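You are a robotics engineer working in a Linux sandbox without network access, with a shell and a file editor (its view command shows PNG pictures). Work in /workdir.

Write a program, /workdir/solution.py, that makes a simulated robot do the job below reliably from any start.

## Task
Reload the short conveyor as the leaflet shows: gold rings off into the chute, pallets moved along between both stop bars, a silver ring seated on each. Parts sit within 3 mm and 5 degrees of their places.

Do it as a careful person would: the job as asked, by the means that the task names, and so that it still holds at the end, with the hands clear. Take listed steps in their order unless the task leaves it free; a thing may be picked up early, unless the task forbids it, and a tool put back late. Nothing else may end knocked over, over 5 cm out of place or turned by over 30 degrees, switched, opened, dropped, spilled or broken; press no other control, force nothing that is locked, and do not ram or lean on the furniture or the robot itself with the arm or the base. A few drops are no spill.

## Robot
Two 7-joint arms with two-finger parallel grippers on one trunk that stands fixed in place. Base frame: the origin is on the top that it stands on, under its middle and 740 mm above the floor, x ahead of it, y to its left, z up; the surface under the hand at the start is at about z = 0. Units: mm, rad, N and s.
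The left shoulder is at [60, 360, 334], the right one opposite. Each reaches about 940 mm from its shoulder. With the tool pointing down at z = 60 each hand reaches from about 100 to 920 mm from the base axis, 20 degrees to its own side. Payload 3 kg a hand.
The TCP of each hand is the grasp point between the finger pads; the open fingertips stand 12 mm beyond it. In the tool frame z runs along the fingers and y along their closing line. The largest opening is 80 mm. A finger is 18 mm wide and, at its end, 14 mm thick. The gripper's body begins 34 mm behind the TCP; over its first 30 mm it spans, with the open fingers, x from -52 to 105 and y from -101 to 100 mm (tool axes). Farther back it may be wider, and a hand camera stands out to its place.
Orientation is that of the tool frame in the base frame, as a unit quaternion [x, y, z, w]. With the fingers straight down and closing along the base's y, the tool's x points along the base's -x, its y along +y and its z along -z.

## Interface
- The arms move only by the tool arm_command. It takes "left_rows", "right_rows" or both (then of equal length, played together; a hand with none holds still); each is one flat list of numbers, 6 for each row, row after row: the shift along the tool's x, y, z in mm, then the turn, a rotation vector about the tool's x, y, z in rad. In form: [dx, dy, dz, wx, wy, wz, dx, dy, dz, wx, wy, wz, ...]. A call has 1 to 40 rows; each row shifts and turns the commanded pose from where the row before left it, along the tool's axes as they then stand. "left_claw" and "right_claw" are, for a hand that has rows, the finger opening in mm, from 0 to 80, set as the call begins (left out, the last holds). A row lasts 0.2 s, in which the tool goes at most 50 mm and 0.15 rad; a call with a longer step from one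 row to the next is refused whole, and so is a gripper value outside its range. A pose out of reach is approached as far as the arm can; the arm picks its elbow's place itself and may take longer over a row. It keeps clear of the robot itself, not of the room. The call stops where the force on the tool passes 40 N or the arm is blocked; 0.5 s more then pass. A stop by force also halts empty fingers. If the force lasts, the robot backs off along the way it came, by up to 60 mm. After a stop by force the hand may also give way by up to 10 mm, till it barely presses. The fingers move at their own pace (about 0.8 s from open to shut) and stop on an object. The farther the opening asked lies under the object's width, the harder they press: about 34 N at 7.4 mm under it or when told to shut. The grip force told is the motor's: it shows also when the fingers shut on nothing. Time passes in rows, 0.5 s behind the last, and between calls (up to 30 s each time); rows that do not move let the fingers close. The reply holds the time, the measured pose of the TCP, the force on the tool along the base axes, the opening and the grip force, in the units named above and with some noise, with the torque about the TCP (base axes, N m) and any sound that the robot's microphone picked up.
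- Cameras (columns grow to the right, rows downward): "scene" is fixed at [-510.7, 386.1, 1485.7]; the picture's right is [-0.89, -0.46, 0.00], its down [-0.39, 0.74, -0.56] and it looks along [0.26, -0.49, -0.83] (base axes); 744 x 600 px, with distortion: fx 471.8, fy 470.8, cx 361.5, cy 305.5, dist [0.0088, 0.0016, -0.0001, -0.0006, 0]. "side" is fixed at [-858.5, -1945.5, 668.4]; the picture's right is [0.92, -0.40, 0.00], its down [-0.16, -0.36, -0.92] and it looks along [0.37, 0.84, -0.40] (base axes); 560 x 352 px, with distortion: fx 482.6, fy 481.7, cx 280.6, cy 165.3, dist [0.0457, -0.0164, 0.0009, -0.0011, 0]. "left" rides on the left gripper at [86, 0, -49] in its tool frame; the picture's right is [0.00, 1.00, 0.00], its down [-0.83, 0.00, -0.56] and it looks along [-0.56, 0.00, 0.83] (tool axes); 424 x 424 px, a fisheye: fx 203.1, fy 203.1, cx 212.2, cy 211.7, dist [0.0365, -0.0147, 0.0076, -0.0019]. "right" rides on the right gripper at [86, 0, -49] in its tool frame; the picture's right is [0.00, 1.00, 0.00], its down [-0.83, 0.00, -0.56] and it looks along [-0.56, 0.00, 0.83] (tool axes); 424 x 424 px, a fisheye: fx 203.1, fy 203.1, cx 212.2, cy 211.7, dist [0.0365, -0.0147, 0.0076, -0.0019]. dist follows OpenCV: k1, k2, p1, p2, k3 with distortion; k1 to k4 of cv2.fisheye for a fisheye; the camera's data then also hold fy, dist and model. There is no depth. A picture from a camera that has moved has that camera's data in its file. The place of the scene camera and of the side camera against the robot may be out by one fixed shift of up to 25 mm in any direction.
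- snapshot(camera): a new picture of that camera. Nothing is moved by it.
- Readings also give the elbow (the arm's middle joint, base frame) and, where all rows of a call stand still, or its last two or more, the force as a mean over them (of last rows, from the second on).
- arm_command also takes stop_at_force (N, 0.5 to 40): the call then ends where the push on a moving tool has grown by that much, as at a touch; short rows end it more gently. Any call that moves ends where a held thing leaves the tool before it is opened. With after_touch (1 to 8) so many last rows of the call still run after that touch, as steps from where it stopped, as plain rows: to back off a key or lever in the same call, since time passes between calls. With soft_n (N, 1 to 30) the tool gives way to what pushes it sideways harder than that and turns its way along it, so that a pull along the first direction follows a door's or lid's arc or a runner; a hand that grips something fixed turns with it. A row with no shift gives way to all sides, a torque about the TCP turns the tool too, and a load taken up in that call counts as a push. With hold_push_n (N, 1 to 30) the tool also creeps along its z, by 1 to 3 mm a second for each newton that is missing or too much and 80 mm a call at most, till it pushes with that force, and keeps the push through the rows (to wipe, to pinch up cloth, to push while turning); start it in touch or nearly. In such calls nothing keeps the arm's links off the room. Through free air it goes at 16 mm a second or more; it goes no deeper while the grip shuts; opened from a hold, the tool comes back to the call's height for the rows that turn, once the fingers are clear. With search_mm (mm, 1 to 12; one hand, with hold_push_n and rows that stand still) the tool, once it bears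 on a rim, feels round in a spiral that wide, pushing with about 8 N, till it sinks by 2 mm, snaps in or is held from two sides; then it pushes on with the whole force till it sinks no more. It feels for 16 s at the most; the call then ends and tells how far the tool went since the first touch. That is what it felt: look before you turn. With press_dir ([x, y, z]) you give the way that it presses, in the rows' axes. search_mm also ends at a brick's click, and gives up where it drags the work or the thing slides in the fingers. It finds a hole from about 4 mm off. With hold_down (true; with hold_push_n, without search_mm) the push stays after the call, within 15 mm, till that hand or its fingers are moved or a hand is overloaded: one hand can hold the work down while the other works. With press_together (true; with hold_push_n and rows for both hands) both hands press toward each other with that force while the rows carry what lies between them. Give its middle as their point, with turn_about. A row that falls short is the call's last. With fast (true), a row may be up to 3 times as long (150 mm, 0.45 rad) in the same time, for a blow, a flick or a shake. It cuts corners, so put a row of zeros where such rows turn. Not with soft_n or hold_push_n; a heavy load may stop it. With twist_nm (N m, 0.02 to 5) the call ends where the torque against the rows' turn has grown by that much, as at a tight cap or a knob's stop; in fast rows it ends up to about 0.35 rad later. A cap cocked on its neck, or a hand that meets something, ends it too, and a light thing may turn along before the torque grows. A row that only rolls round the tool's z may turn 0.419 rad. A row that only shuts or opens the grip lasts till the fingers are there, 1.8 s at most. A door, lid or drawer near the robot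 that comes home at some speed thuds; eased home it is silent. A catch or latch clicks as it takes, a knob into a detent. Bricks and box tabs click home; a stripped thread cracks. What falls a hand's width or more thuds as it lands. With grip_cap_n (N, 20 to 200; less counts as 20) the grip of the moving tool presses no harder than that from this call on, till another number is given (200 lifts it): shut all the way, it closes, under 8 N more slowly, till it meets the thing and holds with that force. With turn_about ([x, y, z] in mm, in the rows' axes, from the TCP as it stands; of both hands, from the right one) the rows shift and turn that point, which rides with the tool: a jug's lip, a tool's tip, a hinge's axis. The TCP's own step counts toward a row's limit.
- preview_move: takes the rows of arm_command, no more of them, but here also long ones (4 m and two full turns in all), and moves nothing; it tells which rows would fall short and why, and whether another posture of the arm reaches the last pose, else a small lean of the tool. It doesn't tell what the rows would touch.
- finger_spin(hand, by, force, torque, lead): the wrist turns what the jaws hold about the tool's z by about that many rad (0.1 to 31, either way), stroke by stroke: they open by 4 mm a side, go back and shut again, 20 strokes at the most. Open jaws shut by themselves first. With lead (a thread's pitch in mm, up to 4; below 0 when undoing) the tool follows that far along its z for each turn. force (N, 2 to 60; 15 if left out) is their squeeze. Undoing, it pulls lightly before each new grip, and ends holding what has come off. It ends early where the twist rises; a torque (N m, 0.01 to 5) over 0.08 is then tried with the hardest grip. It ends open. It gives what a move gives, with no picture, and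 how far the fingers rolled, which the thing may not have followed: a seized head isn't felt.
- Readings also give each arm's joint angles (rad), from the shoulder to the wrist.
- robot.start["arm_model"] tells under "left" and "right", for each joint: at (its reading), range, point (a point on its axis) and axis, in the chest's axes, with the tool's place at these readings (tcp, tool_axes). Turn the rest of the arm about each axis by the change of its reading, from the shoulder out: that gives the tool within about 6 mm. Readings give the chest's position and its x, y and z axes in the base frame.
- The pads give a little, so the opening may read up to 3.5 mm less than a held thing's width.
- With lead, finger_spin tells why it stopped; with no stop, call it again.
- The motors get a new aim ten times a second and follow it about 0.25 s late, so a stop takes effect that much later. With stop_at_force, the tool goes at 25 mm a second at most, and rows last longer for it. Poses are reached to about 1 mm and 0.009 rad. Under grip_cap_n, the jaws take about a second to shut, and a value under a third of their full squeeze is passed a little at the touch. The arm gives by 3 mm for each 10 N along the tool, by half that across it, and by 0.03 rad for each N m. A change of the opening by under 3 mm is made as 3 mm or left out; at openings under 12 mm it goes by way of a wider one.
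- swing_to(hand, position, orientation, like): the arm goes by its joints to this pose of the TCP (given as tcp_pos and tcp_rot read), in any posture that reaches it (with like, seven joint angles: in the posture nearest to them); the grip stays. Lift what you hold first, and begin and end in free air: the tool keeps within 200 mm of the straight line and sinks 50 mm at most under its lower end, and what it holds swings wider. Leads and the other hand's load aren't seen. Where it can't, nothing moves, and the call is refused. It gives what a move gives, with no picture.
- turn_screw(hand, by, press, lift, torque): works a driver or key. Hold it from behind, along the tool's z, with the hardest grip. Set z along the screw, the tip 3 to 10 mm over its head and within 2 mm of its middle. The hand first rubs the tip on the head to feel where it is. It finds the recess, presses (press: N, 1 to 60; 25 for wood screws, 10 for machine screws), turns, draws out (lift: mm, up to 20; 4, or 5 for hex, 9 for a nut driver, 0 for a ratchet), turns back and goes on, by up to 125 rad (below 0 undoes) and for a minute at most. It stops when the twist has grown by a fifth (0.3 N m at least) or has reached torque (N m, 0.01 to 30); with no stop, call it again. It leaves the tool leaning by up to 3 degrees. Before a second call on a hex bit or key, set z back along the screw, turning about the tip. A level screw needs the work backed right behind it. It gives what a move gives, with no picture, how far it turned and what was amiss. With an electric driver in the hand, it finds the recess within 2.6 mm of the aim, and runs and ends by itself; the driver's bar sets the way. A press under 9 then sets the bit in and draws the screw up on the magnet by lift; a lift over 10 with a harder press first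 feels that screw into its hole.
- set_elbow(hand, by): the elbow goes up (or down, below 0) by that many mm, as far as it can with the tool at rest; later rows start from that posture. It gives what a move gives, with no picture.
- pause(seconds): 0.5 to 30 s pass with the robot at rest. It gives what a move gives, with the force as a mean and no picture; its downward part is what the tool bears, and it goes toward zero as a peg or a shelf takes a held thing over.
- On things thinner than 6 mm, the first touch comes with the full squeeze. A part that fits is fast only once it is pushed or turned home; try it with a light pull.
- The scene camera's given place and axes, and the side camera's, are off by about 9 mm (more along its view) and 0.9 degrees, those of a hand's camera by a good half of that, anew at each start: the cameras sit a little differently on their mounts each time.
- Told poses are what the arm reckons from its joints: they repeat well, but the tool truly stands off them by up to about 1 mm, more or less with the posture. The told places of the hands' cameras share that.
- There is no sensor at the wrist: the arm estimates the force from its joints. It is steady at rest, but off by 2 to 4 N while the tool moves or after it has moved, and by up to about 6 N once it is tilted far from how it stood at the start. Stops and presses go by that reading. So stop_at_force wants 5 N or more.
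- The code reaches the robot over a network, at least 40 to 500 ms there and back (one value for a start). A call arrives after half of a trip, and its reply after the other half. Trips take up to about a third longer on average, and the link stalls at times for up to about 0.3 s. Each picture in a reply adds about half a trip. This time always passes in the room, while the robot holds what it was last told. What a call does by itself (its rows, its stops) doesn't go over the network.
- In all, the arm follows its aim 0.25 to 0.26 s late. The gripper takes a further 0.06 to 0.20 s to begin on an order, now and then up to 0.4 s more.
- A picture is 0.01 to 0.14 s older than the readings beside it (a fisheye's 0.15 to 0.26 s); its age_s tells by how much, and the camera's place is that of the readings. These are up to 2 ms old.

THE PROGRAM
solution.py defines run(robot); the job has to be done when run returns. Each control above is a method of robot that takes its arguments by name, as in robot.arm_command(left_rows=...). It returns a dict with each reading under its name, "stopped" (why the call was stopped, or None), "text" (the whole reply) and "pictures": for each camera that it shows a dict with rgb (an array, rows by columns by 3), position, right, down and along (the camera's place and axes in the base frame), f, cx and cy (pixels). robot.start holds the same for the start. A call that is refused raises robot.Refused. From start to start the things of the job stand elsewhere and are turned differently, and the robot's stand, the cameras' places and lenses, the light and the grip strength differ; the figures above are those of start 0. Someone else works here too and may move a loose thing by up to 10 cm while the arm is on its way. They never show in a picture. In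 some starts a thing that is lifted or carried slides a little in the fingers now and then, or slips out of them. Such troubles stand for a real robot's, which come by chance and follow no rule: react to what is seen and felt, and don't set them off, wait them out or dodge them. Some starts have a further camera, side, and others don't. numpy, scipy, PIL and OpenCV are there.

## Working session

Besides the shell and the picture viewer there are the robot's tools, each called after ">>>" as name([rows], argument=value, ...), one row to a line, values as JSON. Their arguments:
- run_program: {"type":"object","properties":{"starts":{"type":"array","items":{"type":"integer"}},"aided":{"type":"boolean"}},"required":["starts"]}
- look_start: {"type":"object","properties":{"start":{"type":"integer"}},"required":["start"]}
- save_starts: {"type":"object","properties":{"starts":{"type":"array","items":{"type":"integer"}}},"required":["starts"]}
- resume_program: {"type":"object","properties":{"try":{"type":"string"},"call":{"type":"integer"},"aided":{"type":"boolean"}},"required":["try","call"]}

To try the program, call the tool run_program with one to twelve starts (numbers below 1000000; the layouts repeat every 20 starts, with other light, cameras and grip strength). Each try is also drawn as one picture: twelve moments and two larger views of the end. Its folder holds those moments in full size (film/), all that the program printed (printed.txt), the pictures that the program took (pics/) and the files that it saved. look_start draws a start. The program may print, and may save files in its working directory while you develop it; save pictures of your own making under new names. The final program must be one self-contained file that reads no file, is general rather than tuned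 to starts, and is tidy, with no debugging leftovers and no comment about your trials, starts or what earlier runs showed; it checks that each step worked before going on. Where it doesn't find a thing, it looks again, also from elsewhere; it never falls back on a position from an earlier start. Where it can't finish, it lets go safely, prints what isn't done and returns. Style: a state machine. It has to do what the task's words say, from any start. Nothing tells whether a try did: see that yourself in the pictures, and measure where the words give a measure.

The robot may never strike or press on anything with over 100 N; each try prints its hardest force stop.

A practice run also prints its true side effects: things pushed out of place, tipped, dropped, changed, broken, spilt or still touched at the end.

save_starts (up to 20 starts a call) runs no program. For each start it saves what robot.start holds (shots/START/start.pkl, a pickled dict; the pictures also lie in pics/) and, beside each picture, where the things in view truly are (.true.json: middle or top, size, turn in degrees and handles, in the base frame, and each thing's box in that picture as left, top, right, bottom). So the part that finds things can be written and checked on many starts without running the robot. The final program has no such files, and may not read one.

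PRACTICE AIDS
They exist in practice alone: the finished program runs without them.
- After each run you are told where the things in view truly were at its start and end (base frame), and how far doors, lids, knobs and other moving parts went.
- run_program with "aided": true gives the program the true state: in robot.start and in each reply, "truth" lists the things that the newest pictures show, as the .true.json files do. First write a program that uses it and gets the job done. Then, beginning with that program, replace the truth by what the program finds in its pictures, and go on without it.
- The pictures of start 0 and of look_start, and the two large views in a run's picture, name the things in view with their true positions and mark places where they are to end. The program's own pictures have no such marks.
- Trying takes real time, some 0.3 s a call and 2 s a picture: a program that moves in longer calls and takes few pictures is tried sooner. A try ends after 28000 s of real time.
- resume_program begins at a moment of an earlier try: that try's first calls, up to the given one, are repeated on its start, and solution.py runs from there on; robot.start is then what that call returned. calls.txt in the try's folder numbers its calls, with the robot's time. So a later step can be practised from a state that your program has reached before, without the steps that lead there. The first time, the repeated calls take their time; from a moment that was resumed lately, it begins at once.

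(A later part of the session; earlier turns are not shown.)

```bash
cd /workdir; ls runs/003_start1 runs/003_start1/pics; head -30 runs/003_start1/printed.txt; head -20 runs/003_start1/calls.txt
```

```text
runs/003_start1:
calls.txt
film
film.png
pics
printed.txt
snap_001_left.pkl
snap_002_left.pkl
snap_003_left.pkl
snap_004_left.pkl
snap_005_right.pkl
snap_006_right.pkl
snap_007_right.pkl
snap_008_right.pkl
snap_009_right.pkl
snap_010_right.pkl
snap_011_right.pkl
snap_012_right.pkl
snap_013_right.pkl
snap_014_right.pkl
snap_015_left.pkl
snap_016_left.pkl
snap_017_left.pkl
snap_018_left.pkl
snap_019_left.pkl
snap_020_scene.pkl
solution.py

runs/003_start1/pics:
000_left.json
000_left.png
000_right.json
000_right.png
000_scene.json
000_scene.png
000_side.json
000_side.png
004_left.json
004_left.png
007_left.json
007_left.png
010_left.json
010_left.png
013_left.json
013_left.png
018_right.json
018_right.png
020_right.json
020_right.png
023_right.json
023_right.png
026_right.json
026_right.png
029_right.json
029_right.png
032_right.json
032_right.png
035_right.json
035_right.png
038_right.json
038_right.png
040_right.json
040_right.png
042_right.json
042_right.png
046_left.json
046_left.png
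048_left.json
048_left.png
051_left.json
051_left.png
053_left.json
053_left.png
055_left.json
055_left.png
056_scene.json
056_scene.png
[{'name': 'gold hub ring', 'centre': [308.0, 175.0, 98.0], 'size': [58.0, 57.0, 22.0], 'yaw': 180.0, 'tilt': 0, 'foot_top_z': [87.0, 109.0]}, {'name': 'small pallet', 'centre': [308.0, 175.0, 71.0], 'size': [104.0, 104.0, 57.0], 'yaw': -90.0, 'tilt': 0, 'foot_top_z': [42.0, 99.0]}, {'name': 'silver hub ring', 'centre': [455.0, -126.0, 15.0], 'size': [58.0, 57.0, 22.0], 'yaw': -179.0, 'tilt': 0, 'foot_top_z': [4.0, 26.0]}, {'name': 'gold hub ring', 'centre': [308.0, 285.0, 98.0], 'size': [58.0, 57.0, 22.0], 'yaw': 180.0, 'tilt': 0, 'foot_top_z': [87.0, 109.0]}, {'name': 'small pallet', 'centre': [308.0, 285.0, 71.0], 'size': [104.0, 104.0, 57.0], 'yaw': -90.0, 'tilt': 0, 'foot_top_z': [42.0, 99.0]}, {'name': 'silver hub ring', 'centre': [456.0, -216.0, 15.0], 'size': [58.0, 57.0, 22.0], 'yaw': -179.0, 'tilt': 0, 'foot_top_z': [4.0, 26.0]}, {'name': 'gold hub ring', 'centre': [308.0, 395.0, 98.0], 'size': [58.0, 57.0, 22.0], 'yaw': 180.0, 'tilt': 0, 'foot_top_z': [87.0, 109.0]}, {'name': 'small pallet', 'centre': [308.0, 395.0, 71.0], 'size': [104.0, 104.0, 57.0], 'yaw': -90.0, 'tilt': 0, 'foot_top_z': [42.0, 99.0]}, {'name': 'silver hub ring', 'centre': [458.0, -306.0, 15.0], 'size': [58.0, 57.0, 22.0], 'yaw': -179.0, 'tilt': 0, 'foot_top_z': [4.0, 26.0]}, {'name': 'red stop bar', 'centre': [468.0, 118.0, 24.0], 'size': [16.0, 116.0, 36.0], 'yaw': -90.0, 'tilt': 0, 'foot_top_z': [6.0, 42.0]}, {'name': 'yellow stop bar', 'centre': [468.0, 62.0, 24.0], 'size': [16.0, 116.0, 36.0], 'yaw': -90.0, 'tilt': 0, 'foot_top_z': [6.0, 42.0]}, {'name': 'conveyor leaflet', 'centre': [642.0, 60.0, 133.0], 'size': [420.0, 193.0, 265.0], 'yaw': -90.0, 'tilt':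 0, 'foot_top_z': [0.0, 265.0]}, {'name': 'blank tray', 'centre': [456.0, -216.0, 6.0], 'size': [280.0, 100.0, 11.0], 'yaw': -89.0, 'tilt': 0, 'foot_top_z': [0.0, 11.0]}]
go right [ 450 -250  300] -> [ 449.7 -249.6  299.6] aerr [ 0.002 -0.002 -0.002] F [0.5, 0.1, 1.4] w 80.0 None [] t 1.9
go left [450 250 330] -> [449.4 250.1 329.7] aerr [0.002 0.    0.   ] F [1.1, 1.8, -0.8] w 80.0 None [] t 3.1
time: 3.1
left_tcp_pos: [449.4, 250.1, 329.7]
left_tcp_rot: [0.0, 1.0, 0.001, 0.0]
left_force: [1.1, 1.8, -0.8]
left_wrist_torque: [-0.24, 0.1, 0.08]
left_grip_width: 80.0
left_finger_force: 0.0
left_joint angles: [0.152, -0.436, 0.115, 2.522, 0.054, 1.054, 0.23]
left_elbow: [-0.0, 359.9, 655.1]
right_tcp_pos: [449.7, -249.5, 299.5]
right_tcp_rot: [0.0, 1.0, 0.0, 0.0]
right_force: [0.4, 0.1, 1.6]
right_wrist_torque: [0.1, 0.08, -0.1]
right_grip_width: 80.0
right_finger_force: 0.1
right_joint angles: [0.312, -0.396, -0.035, 2.573, -0.017, 0.965, 0.29]
right_elbow: [17.1, -377.0, 657.0]
left joints allow a turn about the tool's z of: [4.712, -2.618]
chest position: [-0.0, -0.1, 333.9]
chest axes: [[1.0, 0.0, 0.0], [0.0, 1.0, 0.0], [0.0, 0.0, 1.0]]
head pan, tilt: [0.024, 1.011]
dict_keys(['stopped', 'text', 'time', 'left_tcp_pos', 'left_tcp_rot', 'left_force', 'left_wrist_torque', 'left_grip_width', 'left_finger_force', 'left_joint angles', 'left_elbow', 'right_tcp_pos', 'right_tcp_rot', 'right_force', 'right_wrist_torque', 'right_grip_width', 'right_finger_force', 'right_joint angles', 'right_elbow', "left joints allow a turn about the tool's z of", 'chest position', 'chest axes', 'head pan, tilt', 'truth', 'pictures'])
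go left [560 200 230] -> [559.8 199.7 230.6] aerr [0.003 0.003 0.005] F [-2.0, 2.3, 0.6] w 80.0 None [] t 4.8
go left [520 200 150] -> [519.3 200.2 149.7] aerr [ 0.001 -0.001  0.004] F [-0.7, 3.2, -1.4] w 80.0 None [] t 6.6
go left [500 200 230] -> [499.5 199.9 230.2] aerr [-0.002 -0.001  0.002] F [-0.5, 1.3, 0.1] w 80.0 None [] t 8.5
go left [560 130 230] -> [560.3 129.7 229.9] aerr [0.002 0.001 0.002] F [0.3, 2.3, -1.7] w 80.0 None [] t 9.9
go left [520 130 150] -> [519.4 130.1 150.6] aerr [-0.002 -0.003  0.002] F [0.9, 0.3, -0.5] w 80.0 None [] t 11.5
1 1.9 s arm_command
2 3.1 s arm_command
3 4.8 s arm_command
4 5.0 s snapshot
5 6.6 s arm_command
6 6.8 s snapshot
7 8.5 s arm_command
8 9.9 s arm_command
9 10.2 s snapshot
10 11.5 s arm_command
11 11.8 s snapshot
12 13.2 s arm_command
13 15.0 s arm_command
14 16.8 s arm_command
15 17.1 s snapshot
16 18.4 s arm_command
17 18.7 s snapshot
18 20.0 s arm_command
19 21.4 s arm_command
20 21.6 s snapshot
```

```bash
cd /workdir; cat > tl.py <<'E'
import sys,pickle,cv2,numpy as np,glob,json
def load(f):
    if f.endswith('.pkl'): return pickle.load(open(f,'rb'))['pic']
    d=json.load(open(f[:-4]+'.json')); d={k:(np.array(v) if isinstance(v,list) else v) for k,v in d.items()}
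    d['rgb']=cv2.imread(f)[:,:,::-1].copy(); return d
def project(c,P):
    P=np.asarray(P,float)-c['position']
    x,y,z=P@c['right'],P@c['down'],P@c['along']
    k=c['dist']
    if c['model']=='fisheye':
        r=np.hypot(x,y); th=np.arctan2(r,z); t2=th*th
        d=th*(1+t2*(k[0]+t2*(k[1]+t2*(k[2]+t2*k[3]))))/np.maximum(r,1e-9)
        return np.stack([c['cx']+c['f']*x*d,c['cy']+c['fy']*y*d],-1)
    x,y=x/z,y/z; r2=x*x+y*y; d=1+r2*(k[0]+r2*(k[1]+r2*k[4]))
    return np.stack([c['cx']+c['f']*(x*d+2*k[2]*x*y+k[3]*(r2+2*x*x)),c['cy']+c['fy']*(y*d+k[2]*(r2+2*y*y)+2*k[3]*x*y)],-1)
def plane(c,o,u,v,nu,nv):
    U,V=np.meshgrid(np.arange(nu),np.arange(nv))
    P=np.array(o,float)+U[...,None]*np.array(u,float)+V[...,None]*np.array(v,float)
    q=project(c,P).astype(np.float32)
    return cv2.remap(c['rgb'],q[...,0],q[...,1],cv2.INTER_CUBIC)
def top(c,z,x0,x1,y0,y1,res=0.5):
    # x up, y left
    return plane(c,[x1,y1,z],[0,-res,0],[-res,0,0],int((y1-y0)/res),int((x1-x0)/res))
def tile(ims,n):
    h=max(i.shape[0] for i in ims); w=max(i.shape[1] for i in ims)
    ims=[np.pad(i,((0,h-i.shape[0]),(0,w-i.shape[1]),(0,0))) for i in ims]
    while len(ims)%n: ims.append(ims[0]*0)
    return np.vstack([np.hstack(ims[i:i+n]) for i in range(0,len(ims),n)])
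def save(f,im): cv2.imwrite(f,np.ascontiguousarray(im[:,:,::-1]))
def up(im,k=2): return cv2.resize(im,None,fx=k,fy=k,interpolation=cv2.INTER_CUBIC)
E
python3 - <<'E'
from tl import *
fs=sorted(glob.glob('runs/003_start1/snap*.pkl'))
save('v/a.png',tile([up(load(f)['rgb'][::-1,::-1],1.8) for f in [fs[i] for i in (0,2,1,3)]],2))
save('v/b.png',tile([up(load(f)['rgb'][::-1,::-1],1.8) for f in [fs[i] for i in (6,4,7,5)]],2))
E
```

```text
(no output)
```

View /workdir/v/a.png

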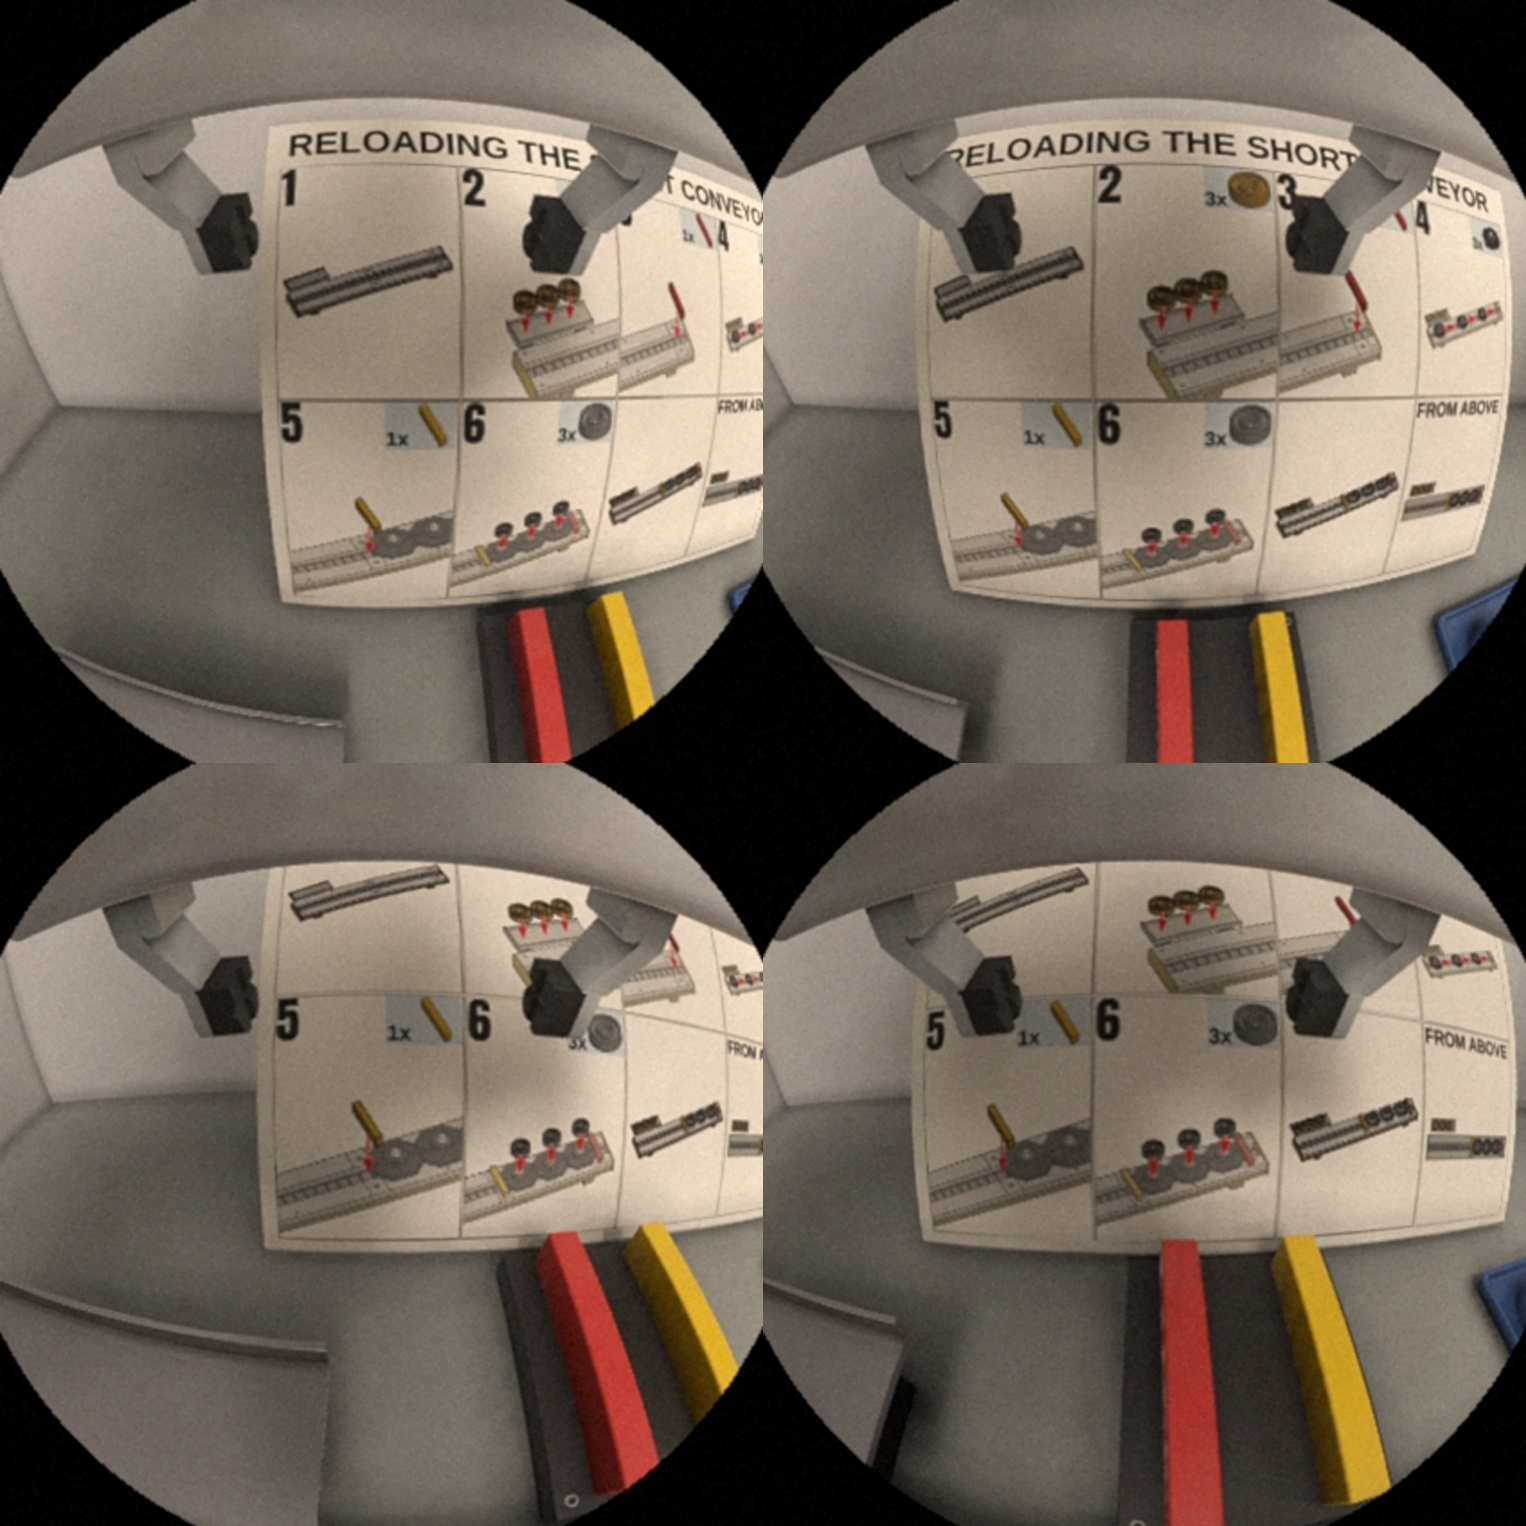

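View /workdir/v/b.png

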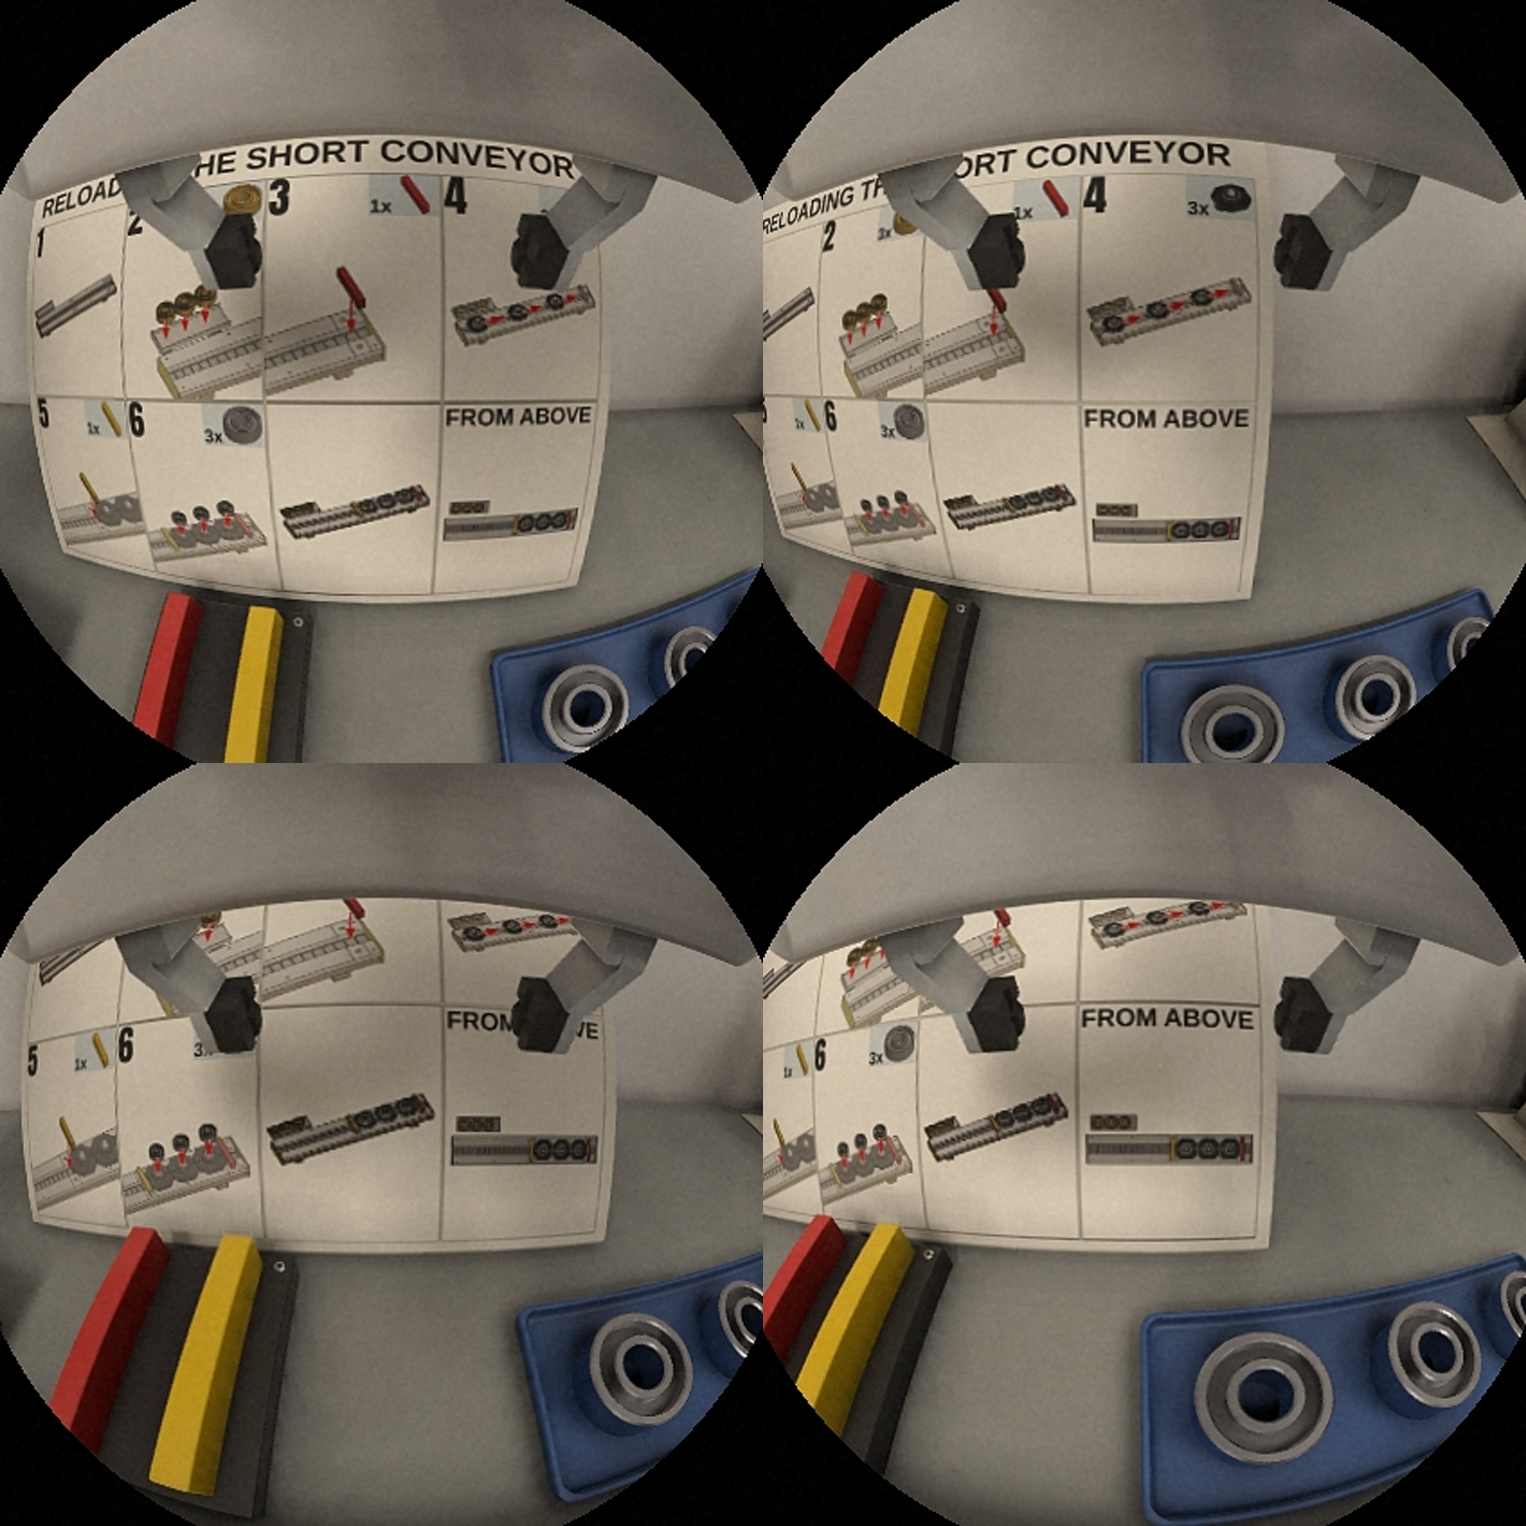

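```bash
cd /workdir; python3 - <<'E'
from tl import *
fs=sorted(glob.glob('runs/003_start1/snap*.pkl'))
save('v/a.png',tile([up(load(f)['rgb'][::-1,::-1],1.8) for f in [fs[i] for i in (10,11,12,13)]],2))
save('v/b.png',tile([up(load(f)['rgb'][::-1,::-1],1.8) for f in [fs[i] for i in (14,16,18,17)]],2))
E
```

```text
(no output)
```

View /workdir/v/a.png

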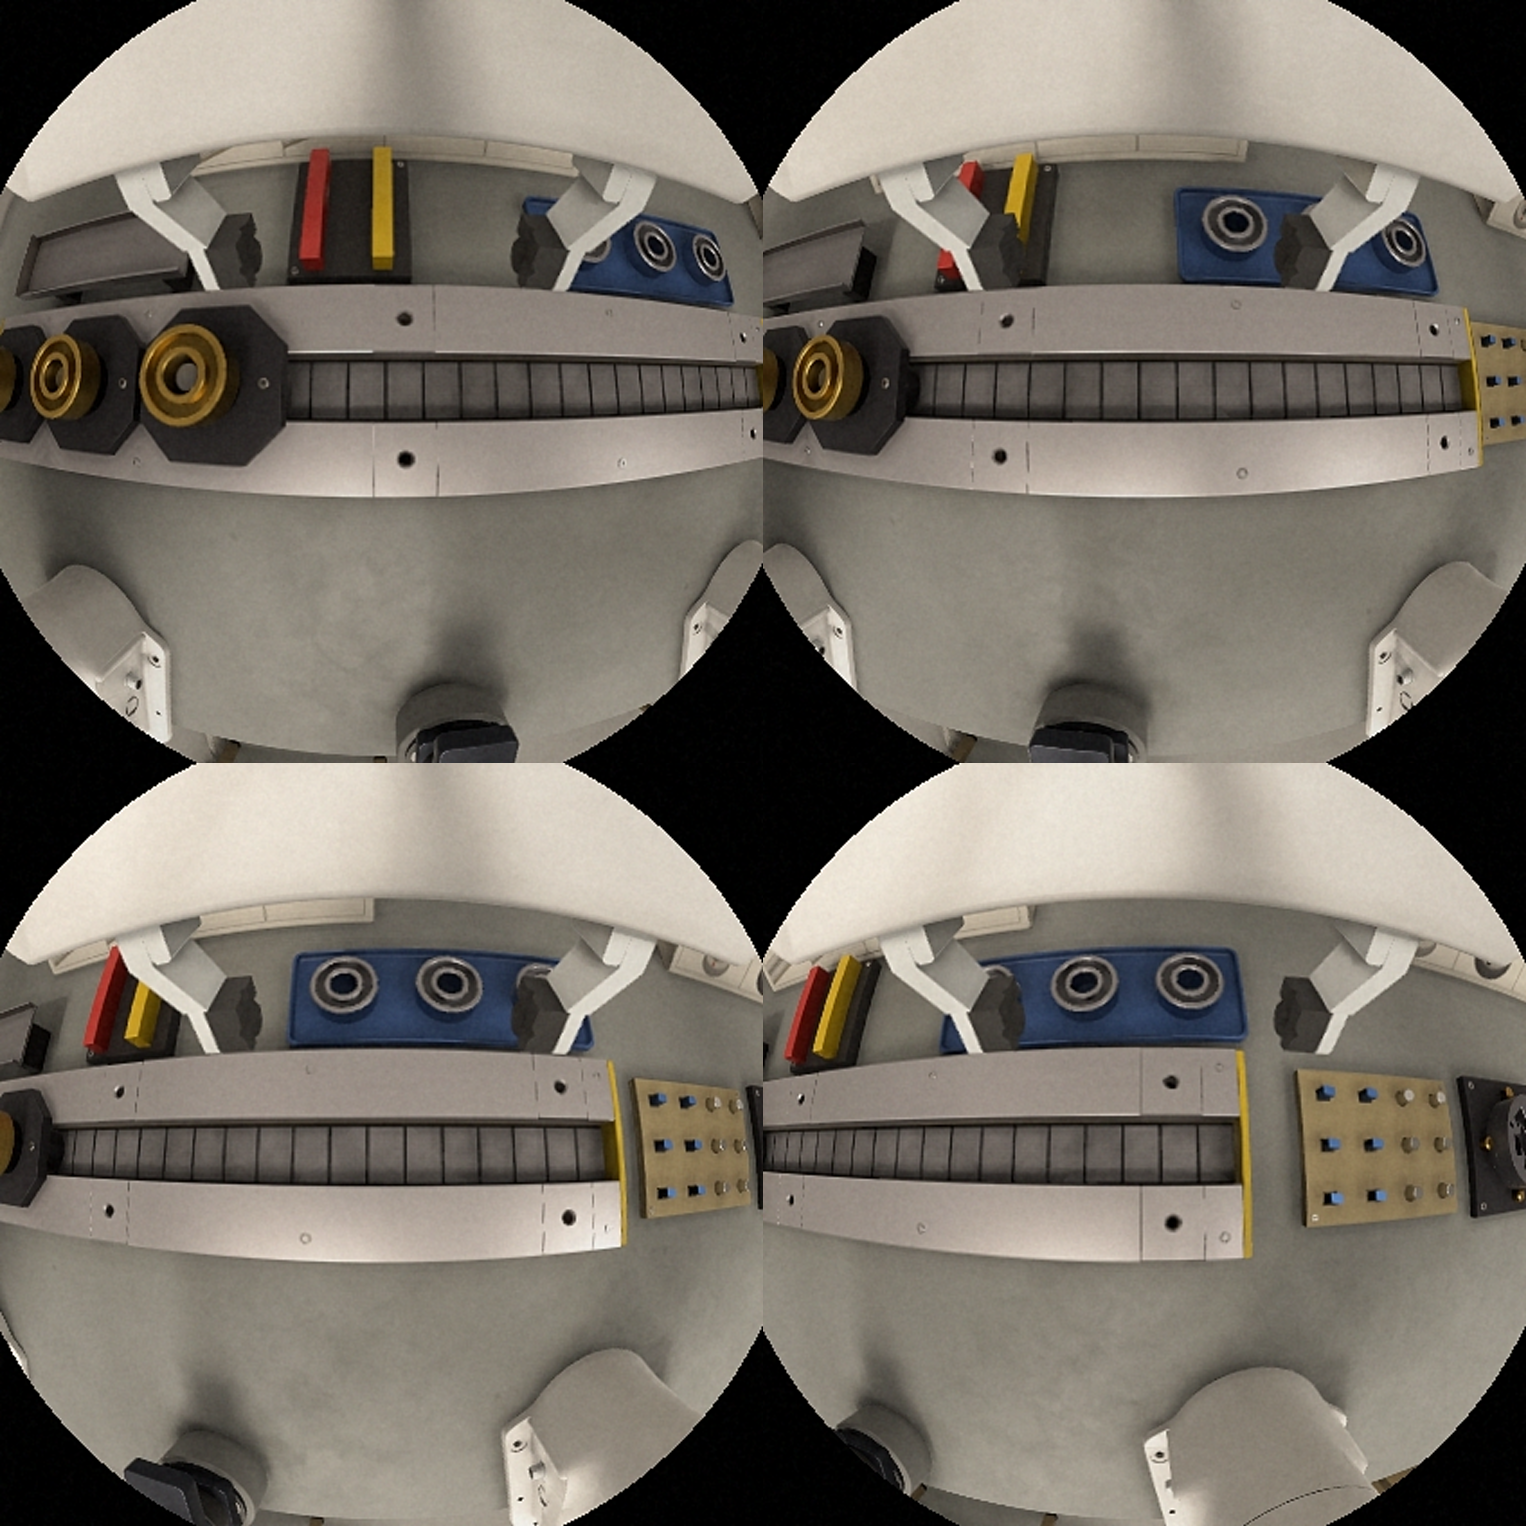

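View /workdir/v/b.png

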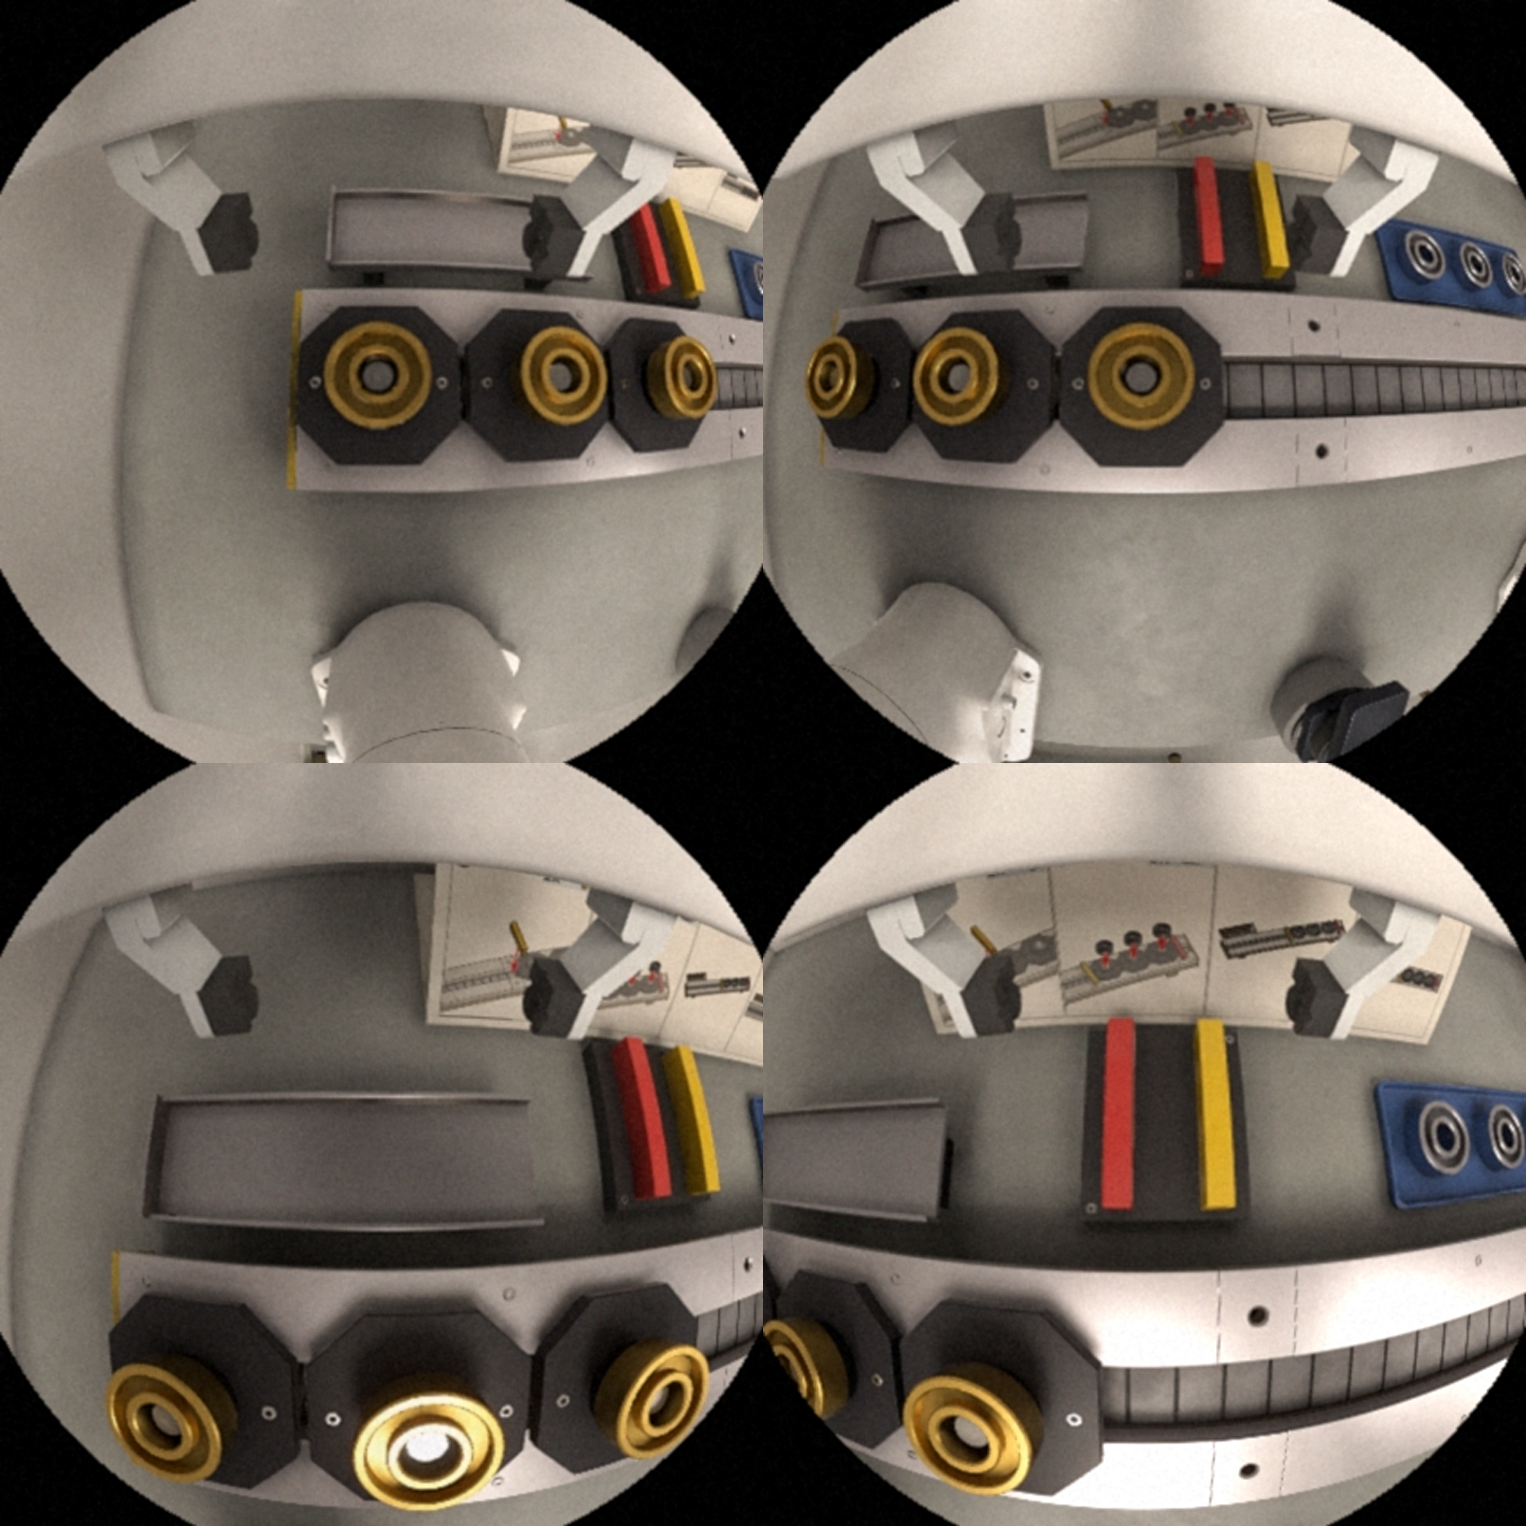

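```bash
cd /workdir; python3 - <<'E'
from tl import *
fs=sorted(glob.glob('runs/003_start1/snap*.pkl'))
L=[load(f) for f in fs]
def crop(i,x0,y0,x1,y1,k=6):
    im=L[i]['rgb'][::-1,::-1]
    return up(im[int(y0/1.8):int(y1/1.8),int(x0/1.8):int(x1/1.8)],k)
save('v/a.png',tile([crop(2,340,250,540,410),crop(6,260,250,460,410),crop(4,310,250,510,410),crop(3,340,320,540,480),crop(7,260,300,460,460),crop(5,310,310,510,470)],2))
E
```

```text
(no output)
```

View /workdir/v/a.png

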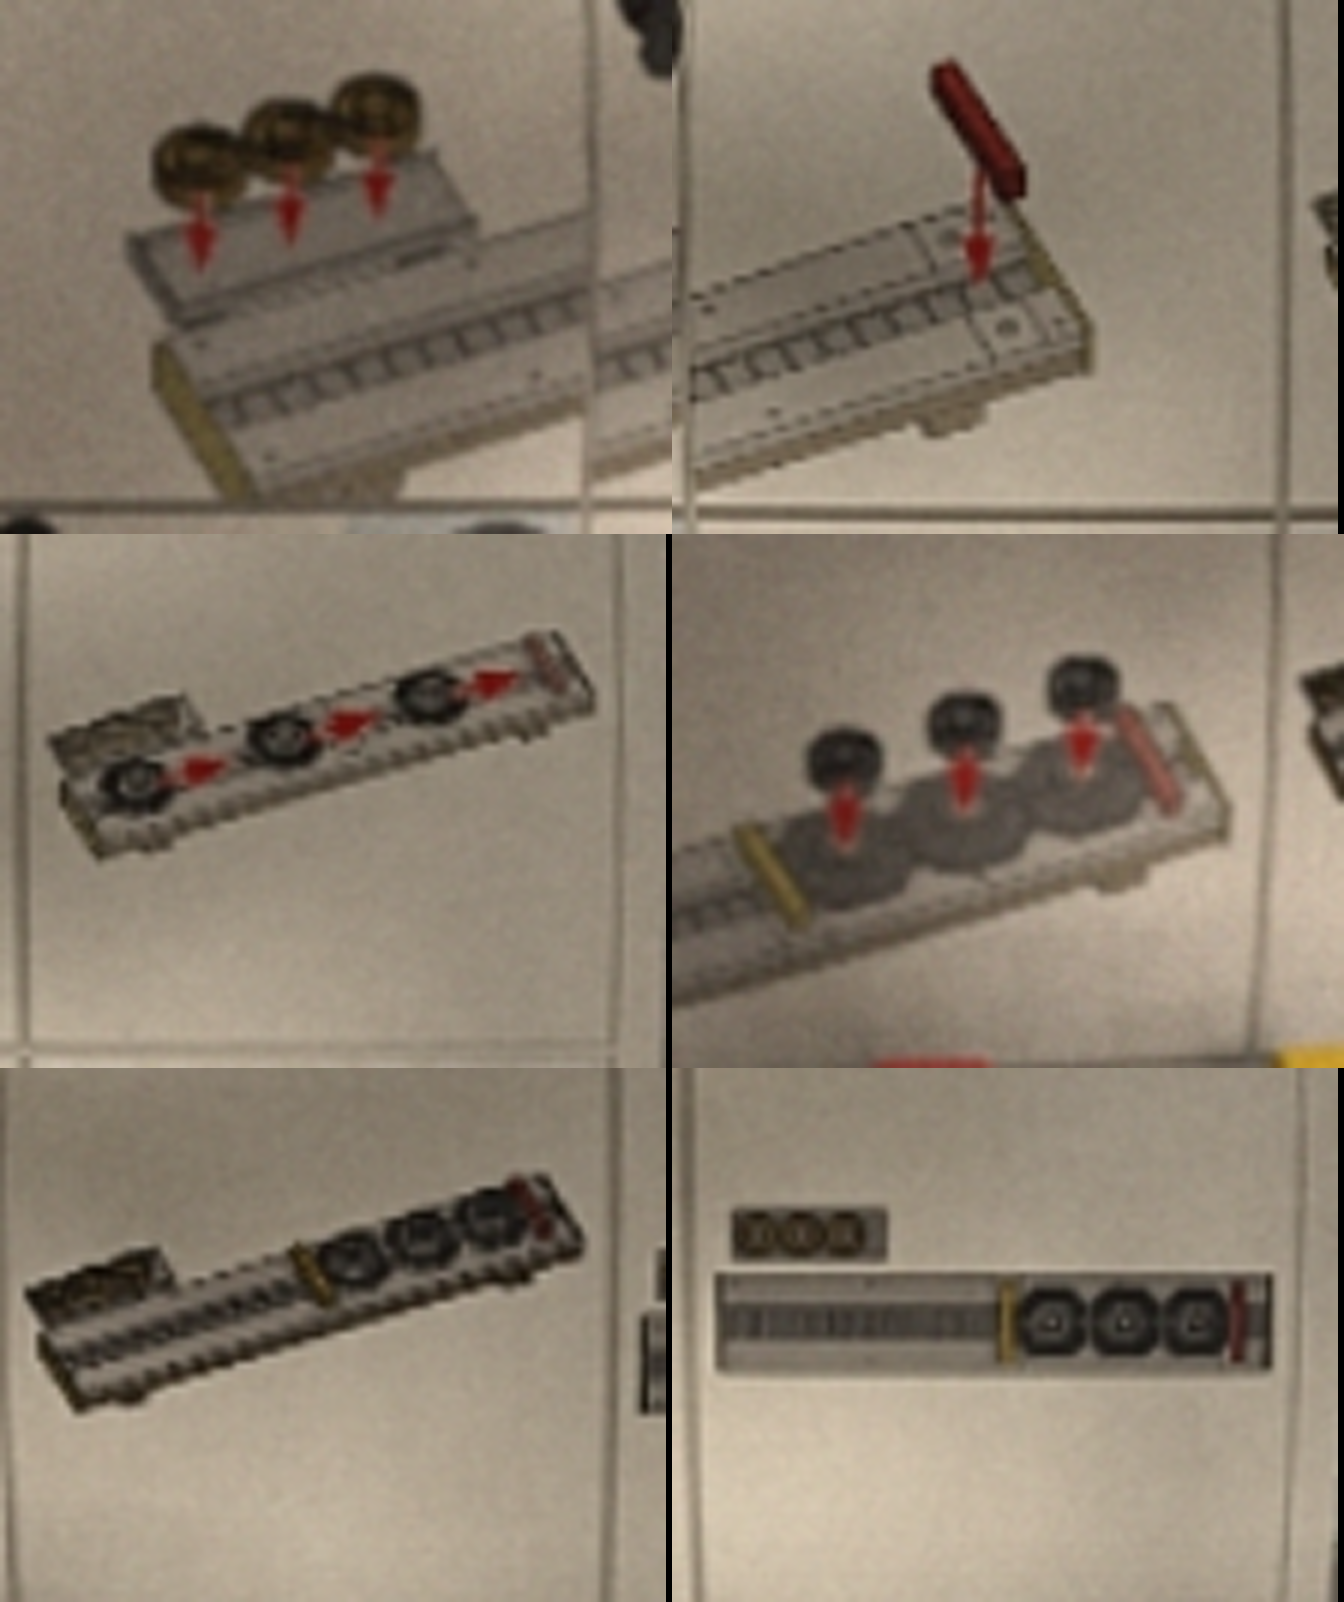

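View /workdir/runs/003_start1/film.png

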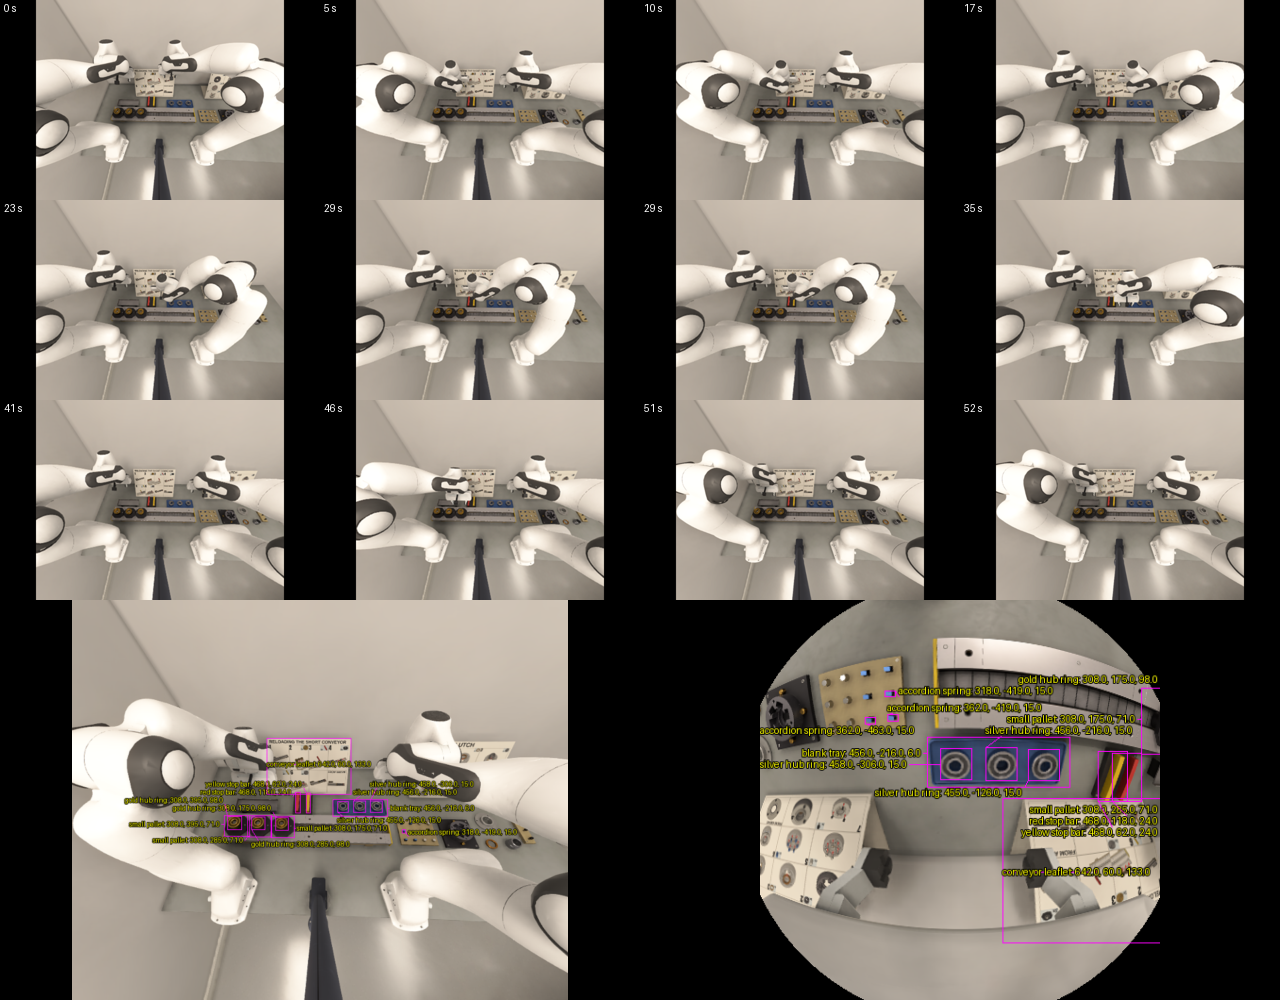

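```bash
cd /workdir; cat >> tl.py <<'E'
def ray(c,uv):
    uv=np.asarray(uv,float); x=(uv[...,0]-c['cx'])/c['f']; y=(uv[...,1]-c['cy'])/c['fy']
    d=np.hypot(x,y); th=d.copy(); k=c['dist']
    for _ in range(10):
        t2=th*th; th=d/(1+t2*(k[0]+t2*(k[1]+t2*(k[2]+t2*k[3]))))
    s=np.sin(th)/np.maximum(d,1e-9)
    return (x*s)[...,None]*c['right']+(y*s)[...,None]*c['down']+np.cos(th)[...,None]*c['along']
def grid(im,x0,x1,y0,y1,res,step=20):
    im=im.copy()
    for x in range(int(np.ceil(x0/step))*step,int(x1),step):
        r=int((x1-x)/res); cv2.line(im,(0,r),(8,r),(0,255,255),1); cv2.putText(im,str(x),(10,r+4),0,0.35,(0,255,255),1)
        for y in range(int(np.ceil(y0/step))*step,int(y1),step):
            cv2.circle(im,(int((y1-y)/res),r),1,(0,255,255),-1)
    for y in range(int(np.ceil(y0/step))*step,int(y1),step):
        c=int((y1-y)/res); cv2.line(im,(c,0),(c,8),(0,255,255),1); cv2.putText(im,str(y),(c-10,20),0,0.35,(0,255,255),1)
    return im
def tri(obs):
    A=np.zeros((3,3));b=np.zeros(3)
    for c,uv in obs:
        d=ray(c,uv); d/=np.linalg.norm(d); M=np.eye(3)-np.outer(d,d); A+=M; b+=M@c['position']
    p=np.linalg.solve(A,b)
    return p,[np.round(project(c,p)-uv,2) for c,uv in obs]
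E
python3 - <<'E'
from tl import *
fs=sorted(glob.glob('runs/003_start1/snap*.pkl'))
L=[load(f) for f in fs]
def P(i,x,y,ox=0,oy=0): # from displayed coordinates
    return (L[i],np.array([423-((x-ox+.5)/1.8-.5),423-((y-oy+.5)/1.8-.5)]))
print('hole A far',tri([P(10,405,318),P(11,1007,320,763),P(12,119,1091,0,763)]))
print('hole A near',tri([P(10,405,459),P(11,1000,456,763),P(12,108,1210,0,763)]))
print('hole B far',tri([P(11,1434,329,763),P(12,560,1086,0,763),P(13,1171,1082,763,763)]))
print('hole B near',tri([P(11,1444,442,763),P(12,569,1217,0,763),P(13,1173,1223,763,763)]))
print('hole A far L',tri([P(16,1314,326,763),P(17,1258,1316,763,763),P(14,733,338)]))
print('gold',tri([P(16,1140,375,763),P(14,690,377)]))
print('chute far closed',tri([P(14,333,188),P(18,160,1096,0,763),P(16,875,218,763)]))
print('chute near closed',tri([P(14,328,265),P(18,145,1215,0,763),P(16,858,287,763)]))
print('chute far open',tri([P(17,946,1101,763,763),P(18,529,1101,0,763),P(16,1088,193,763)]))
print('chute near open',tri([P(17,938,1219,763,763),P(18,543,1221,0,763),P(16,1083,265,763)]))
E
```

```text
hole A far (array([352.18215178,  43.13695329,  51.24091398]), [array([0.  , 0.13]), array([-0.02, -0.17]), array([-0.  ,  0.02])])
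hole A near (array([260.11365402,  43.75700481,  49.71089222]), [array([-0.15, -0.1 ]), array([0.3 , 0.05]), array([-0.17,  0.03])])
hole B far (array([ 351.63176829, -288.3842157 ,   52.78034547]), [array([ 0.19, -0.54]), array([-0.28, -0.17]), array([0.14, 0.87])])
hole B near (array([ 260.37235379, -288.85930141,   50.83524905]), [array([-0.01, -0.25]), array([ 0.02, -0.1 ]), array([-0.01,  0.46])])
hole A far L (array([352.7254374 ,  43.78636772,  62.3240965 ]), [array([0.29, 0.73]), array([-0.81, -0.76]), array([ 0.24, -0.22])])
gold (array([306.40405234, 170.92809551, 105.73313313]), [array([ 0.01, -0.43]), array([-0.01,  0.33])])
chute far closed (array([469.18015609, 427.98395423,  59.95724958]), [array([-0.14, -0.22]), array([-0.69,  0.88]), array([ 0.55, -0.34])])
chute near closed (array([398.93363011, 429.47992544,  56.13379033]), [array([0.53, 0.05]), array([-1.39, -0.63]), array([0.42, 0.4 ])])
chute far open (array([467.27916449, 215.12334233,  53.98156895]), [array([0.27, 0.33]), array([-0.9 ,  1.46]), array([ 0.36, -1.29])])
chute near open (array([399.58312685, 213.6138206 ,  52.69367997]), [array([1.26, 0.76]), array([-0.25,  0.69]), array([-0.68, -1.09])])
```

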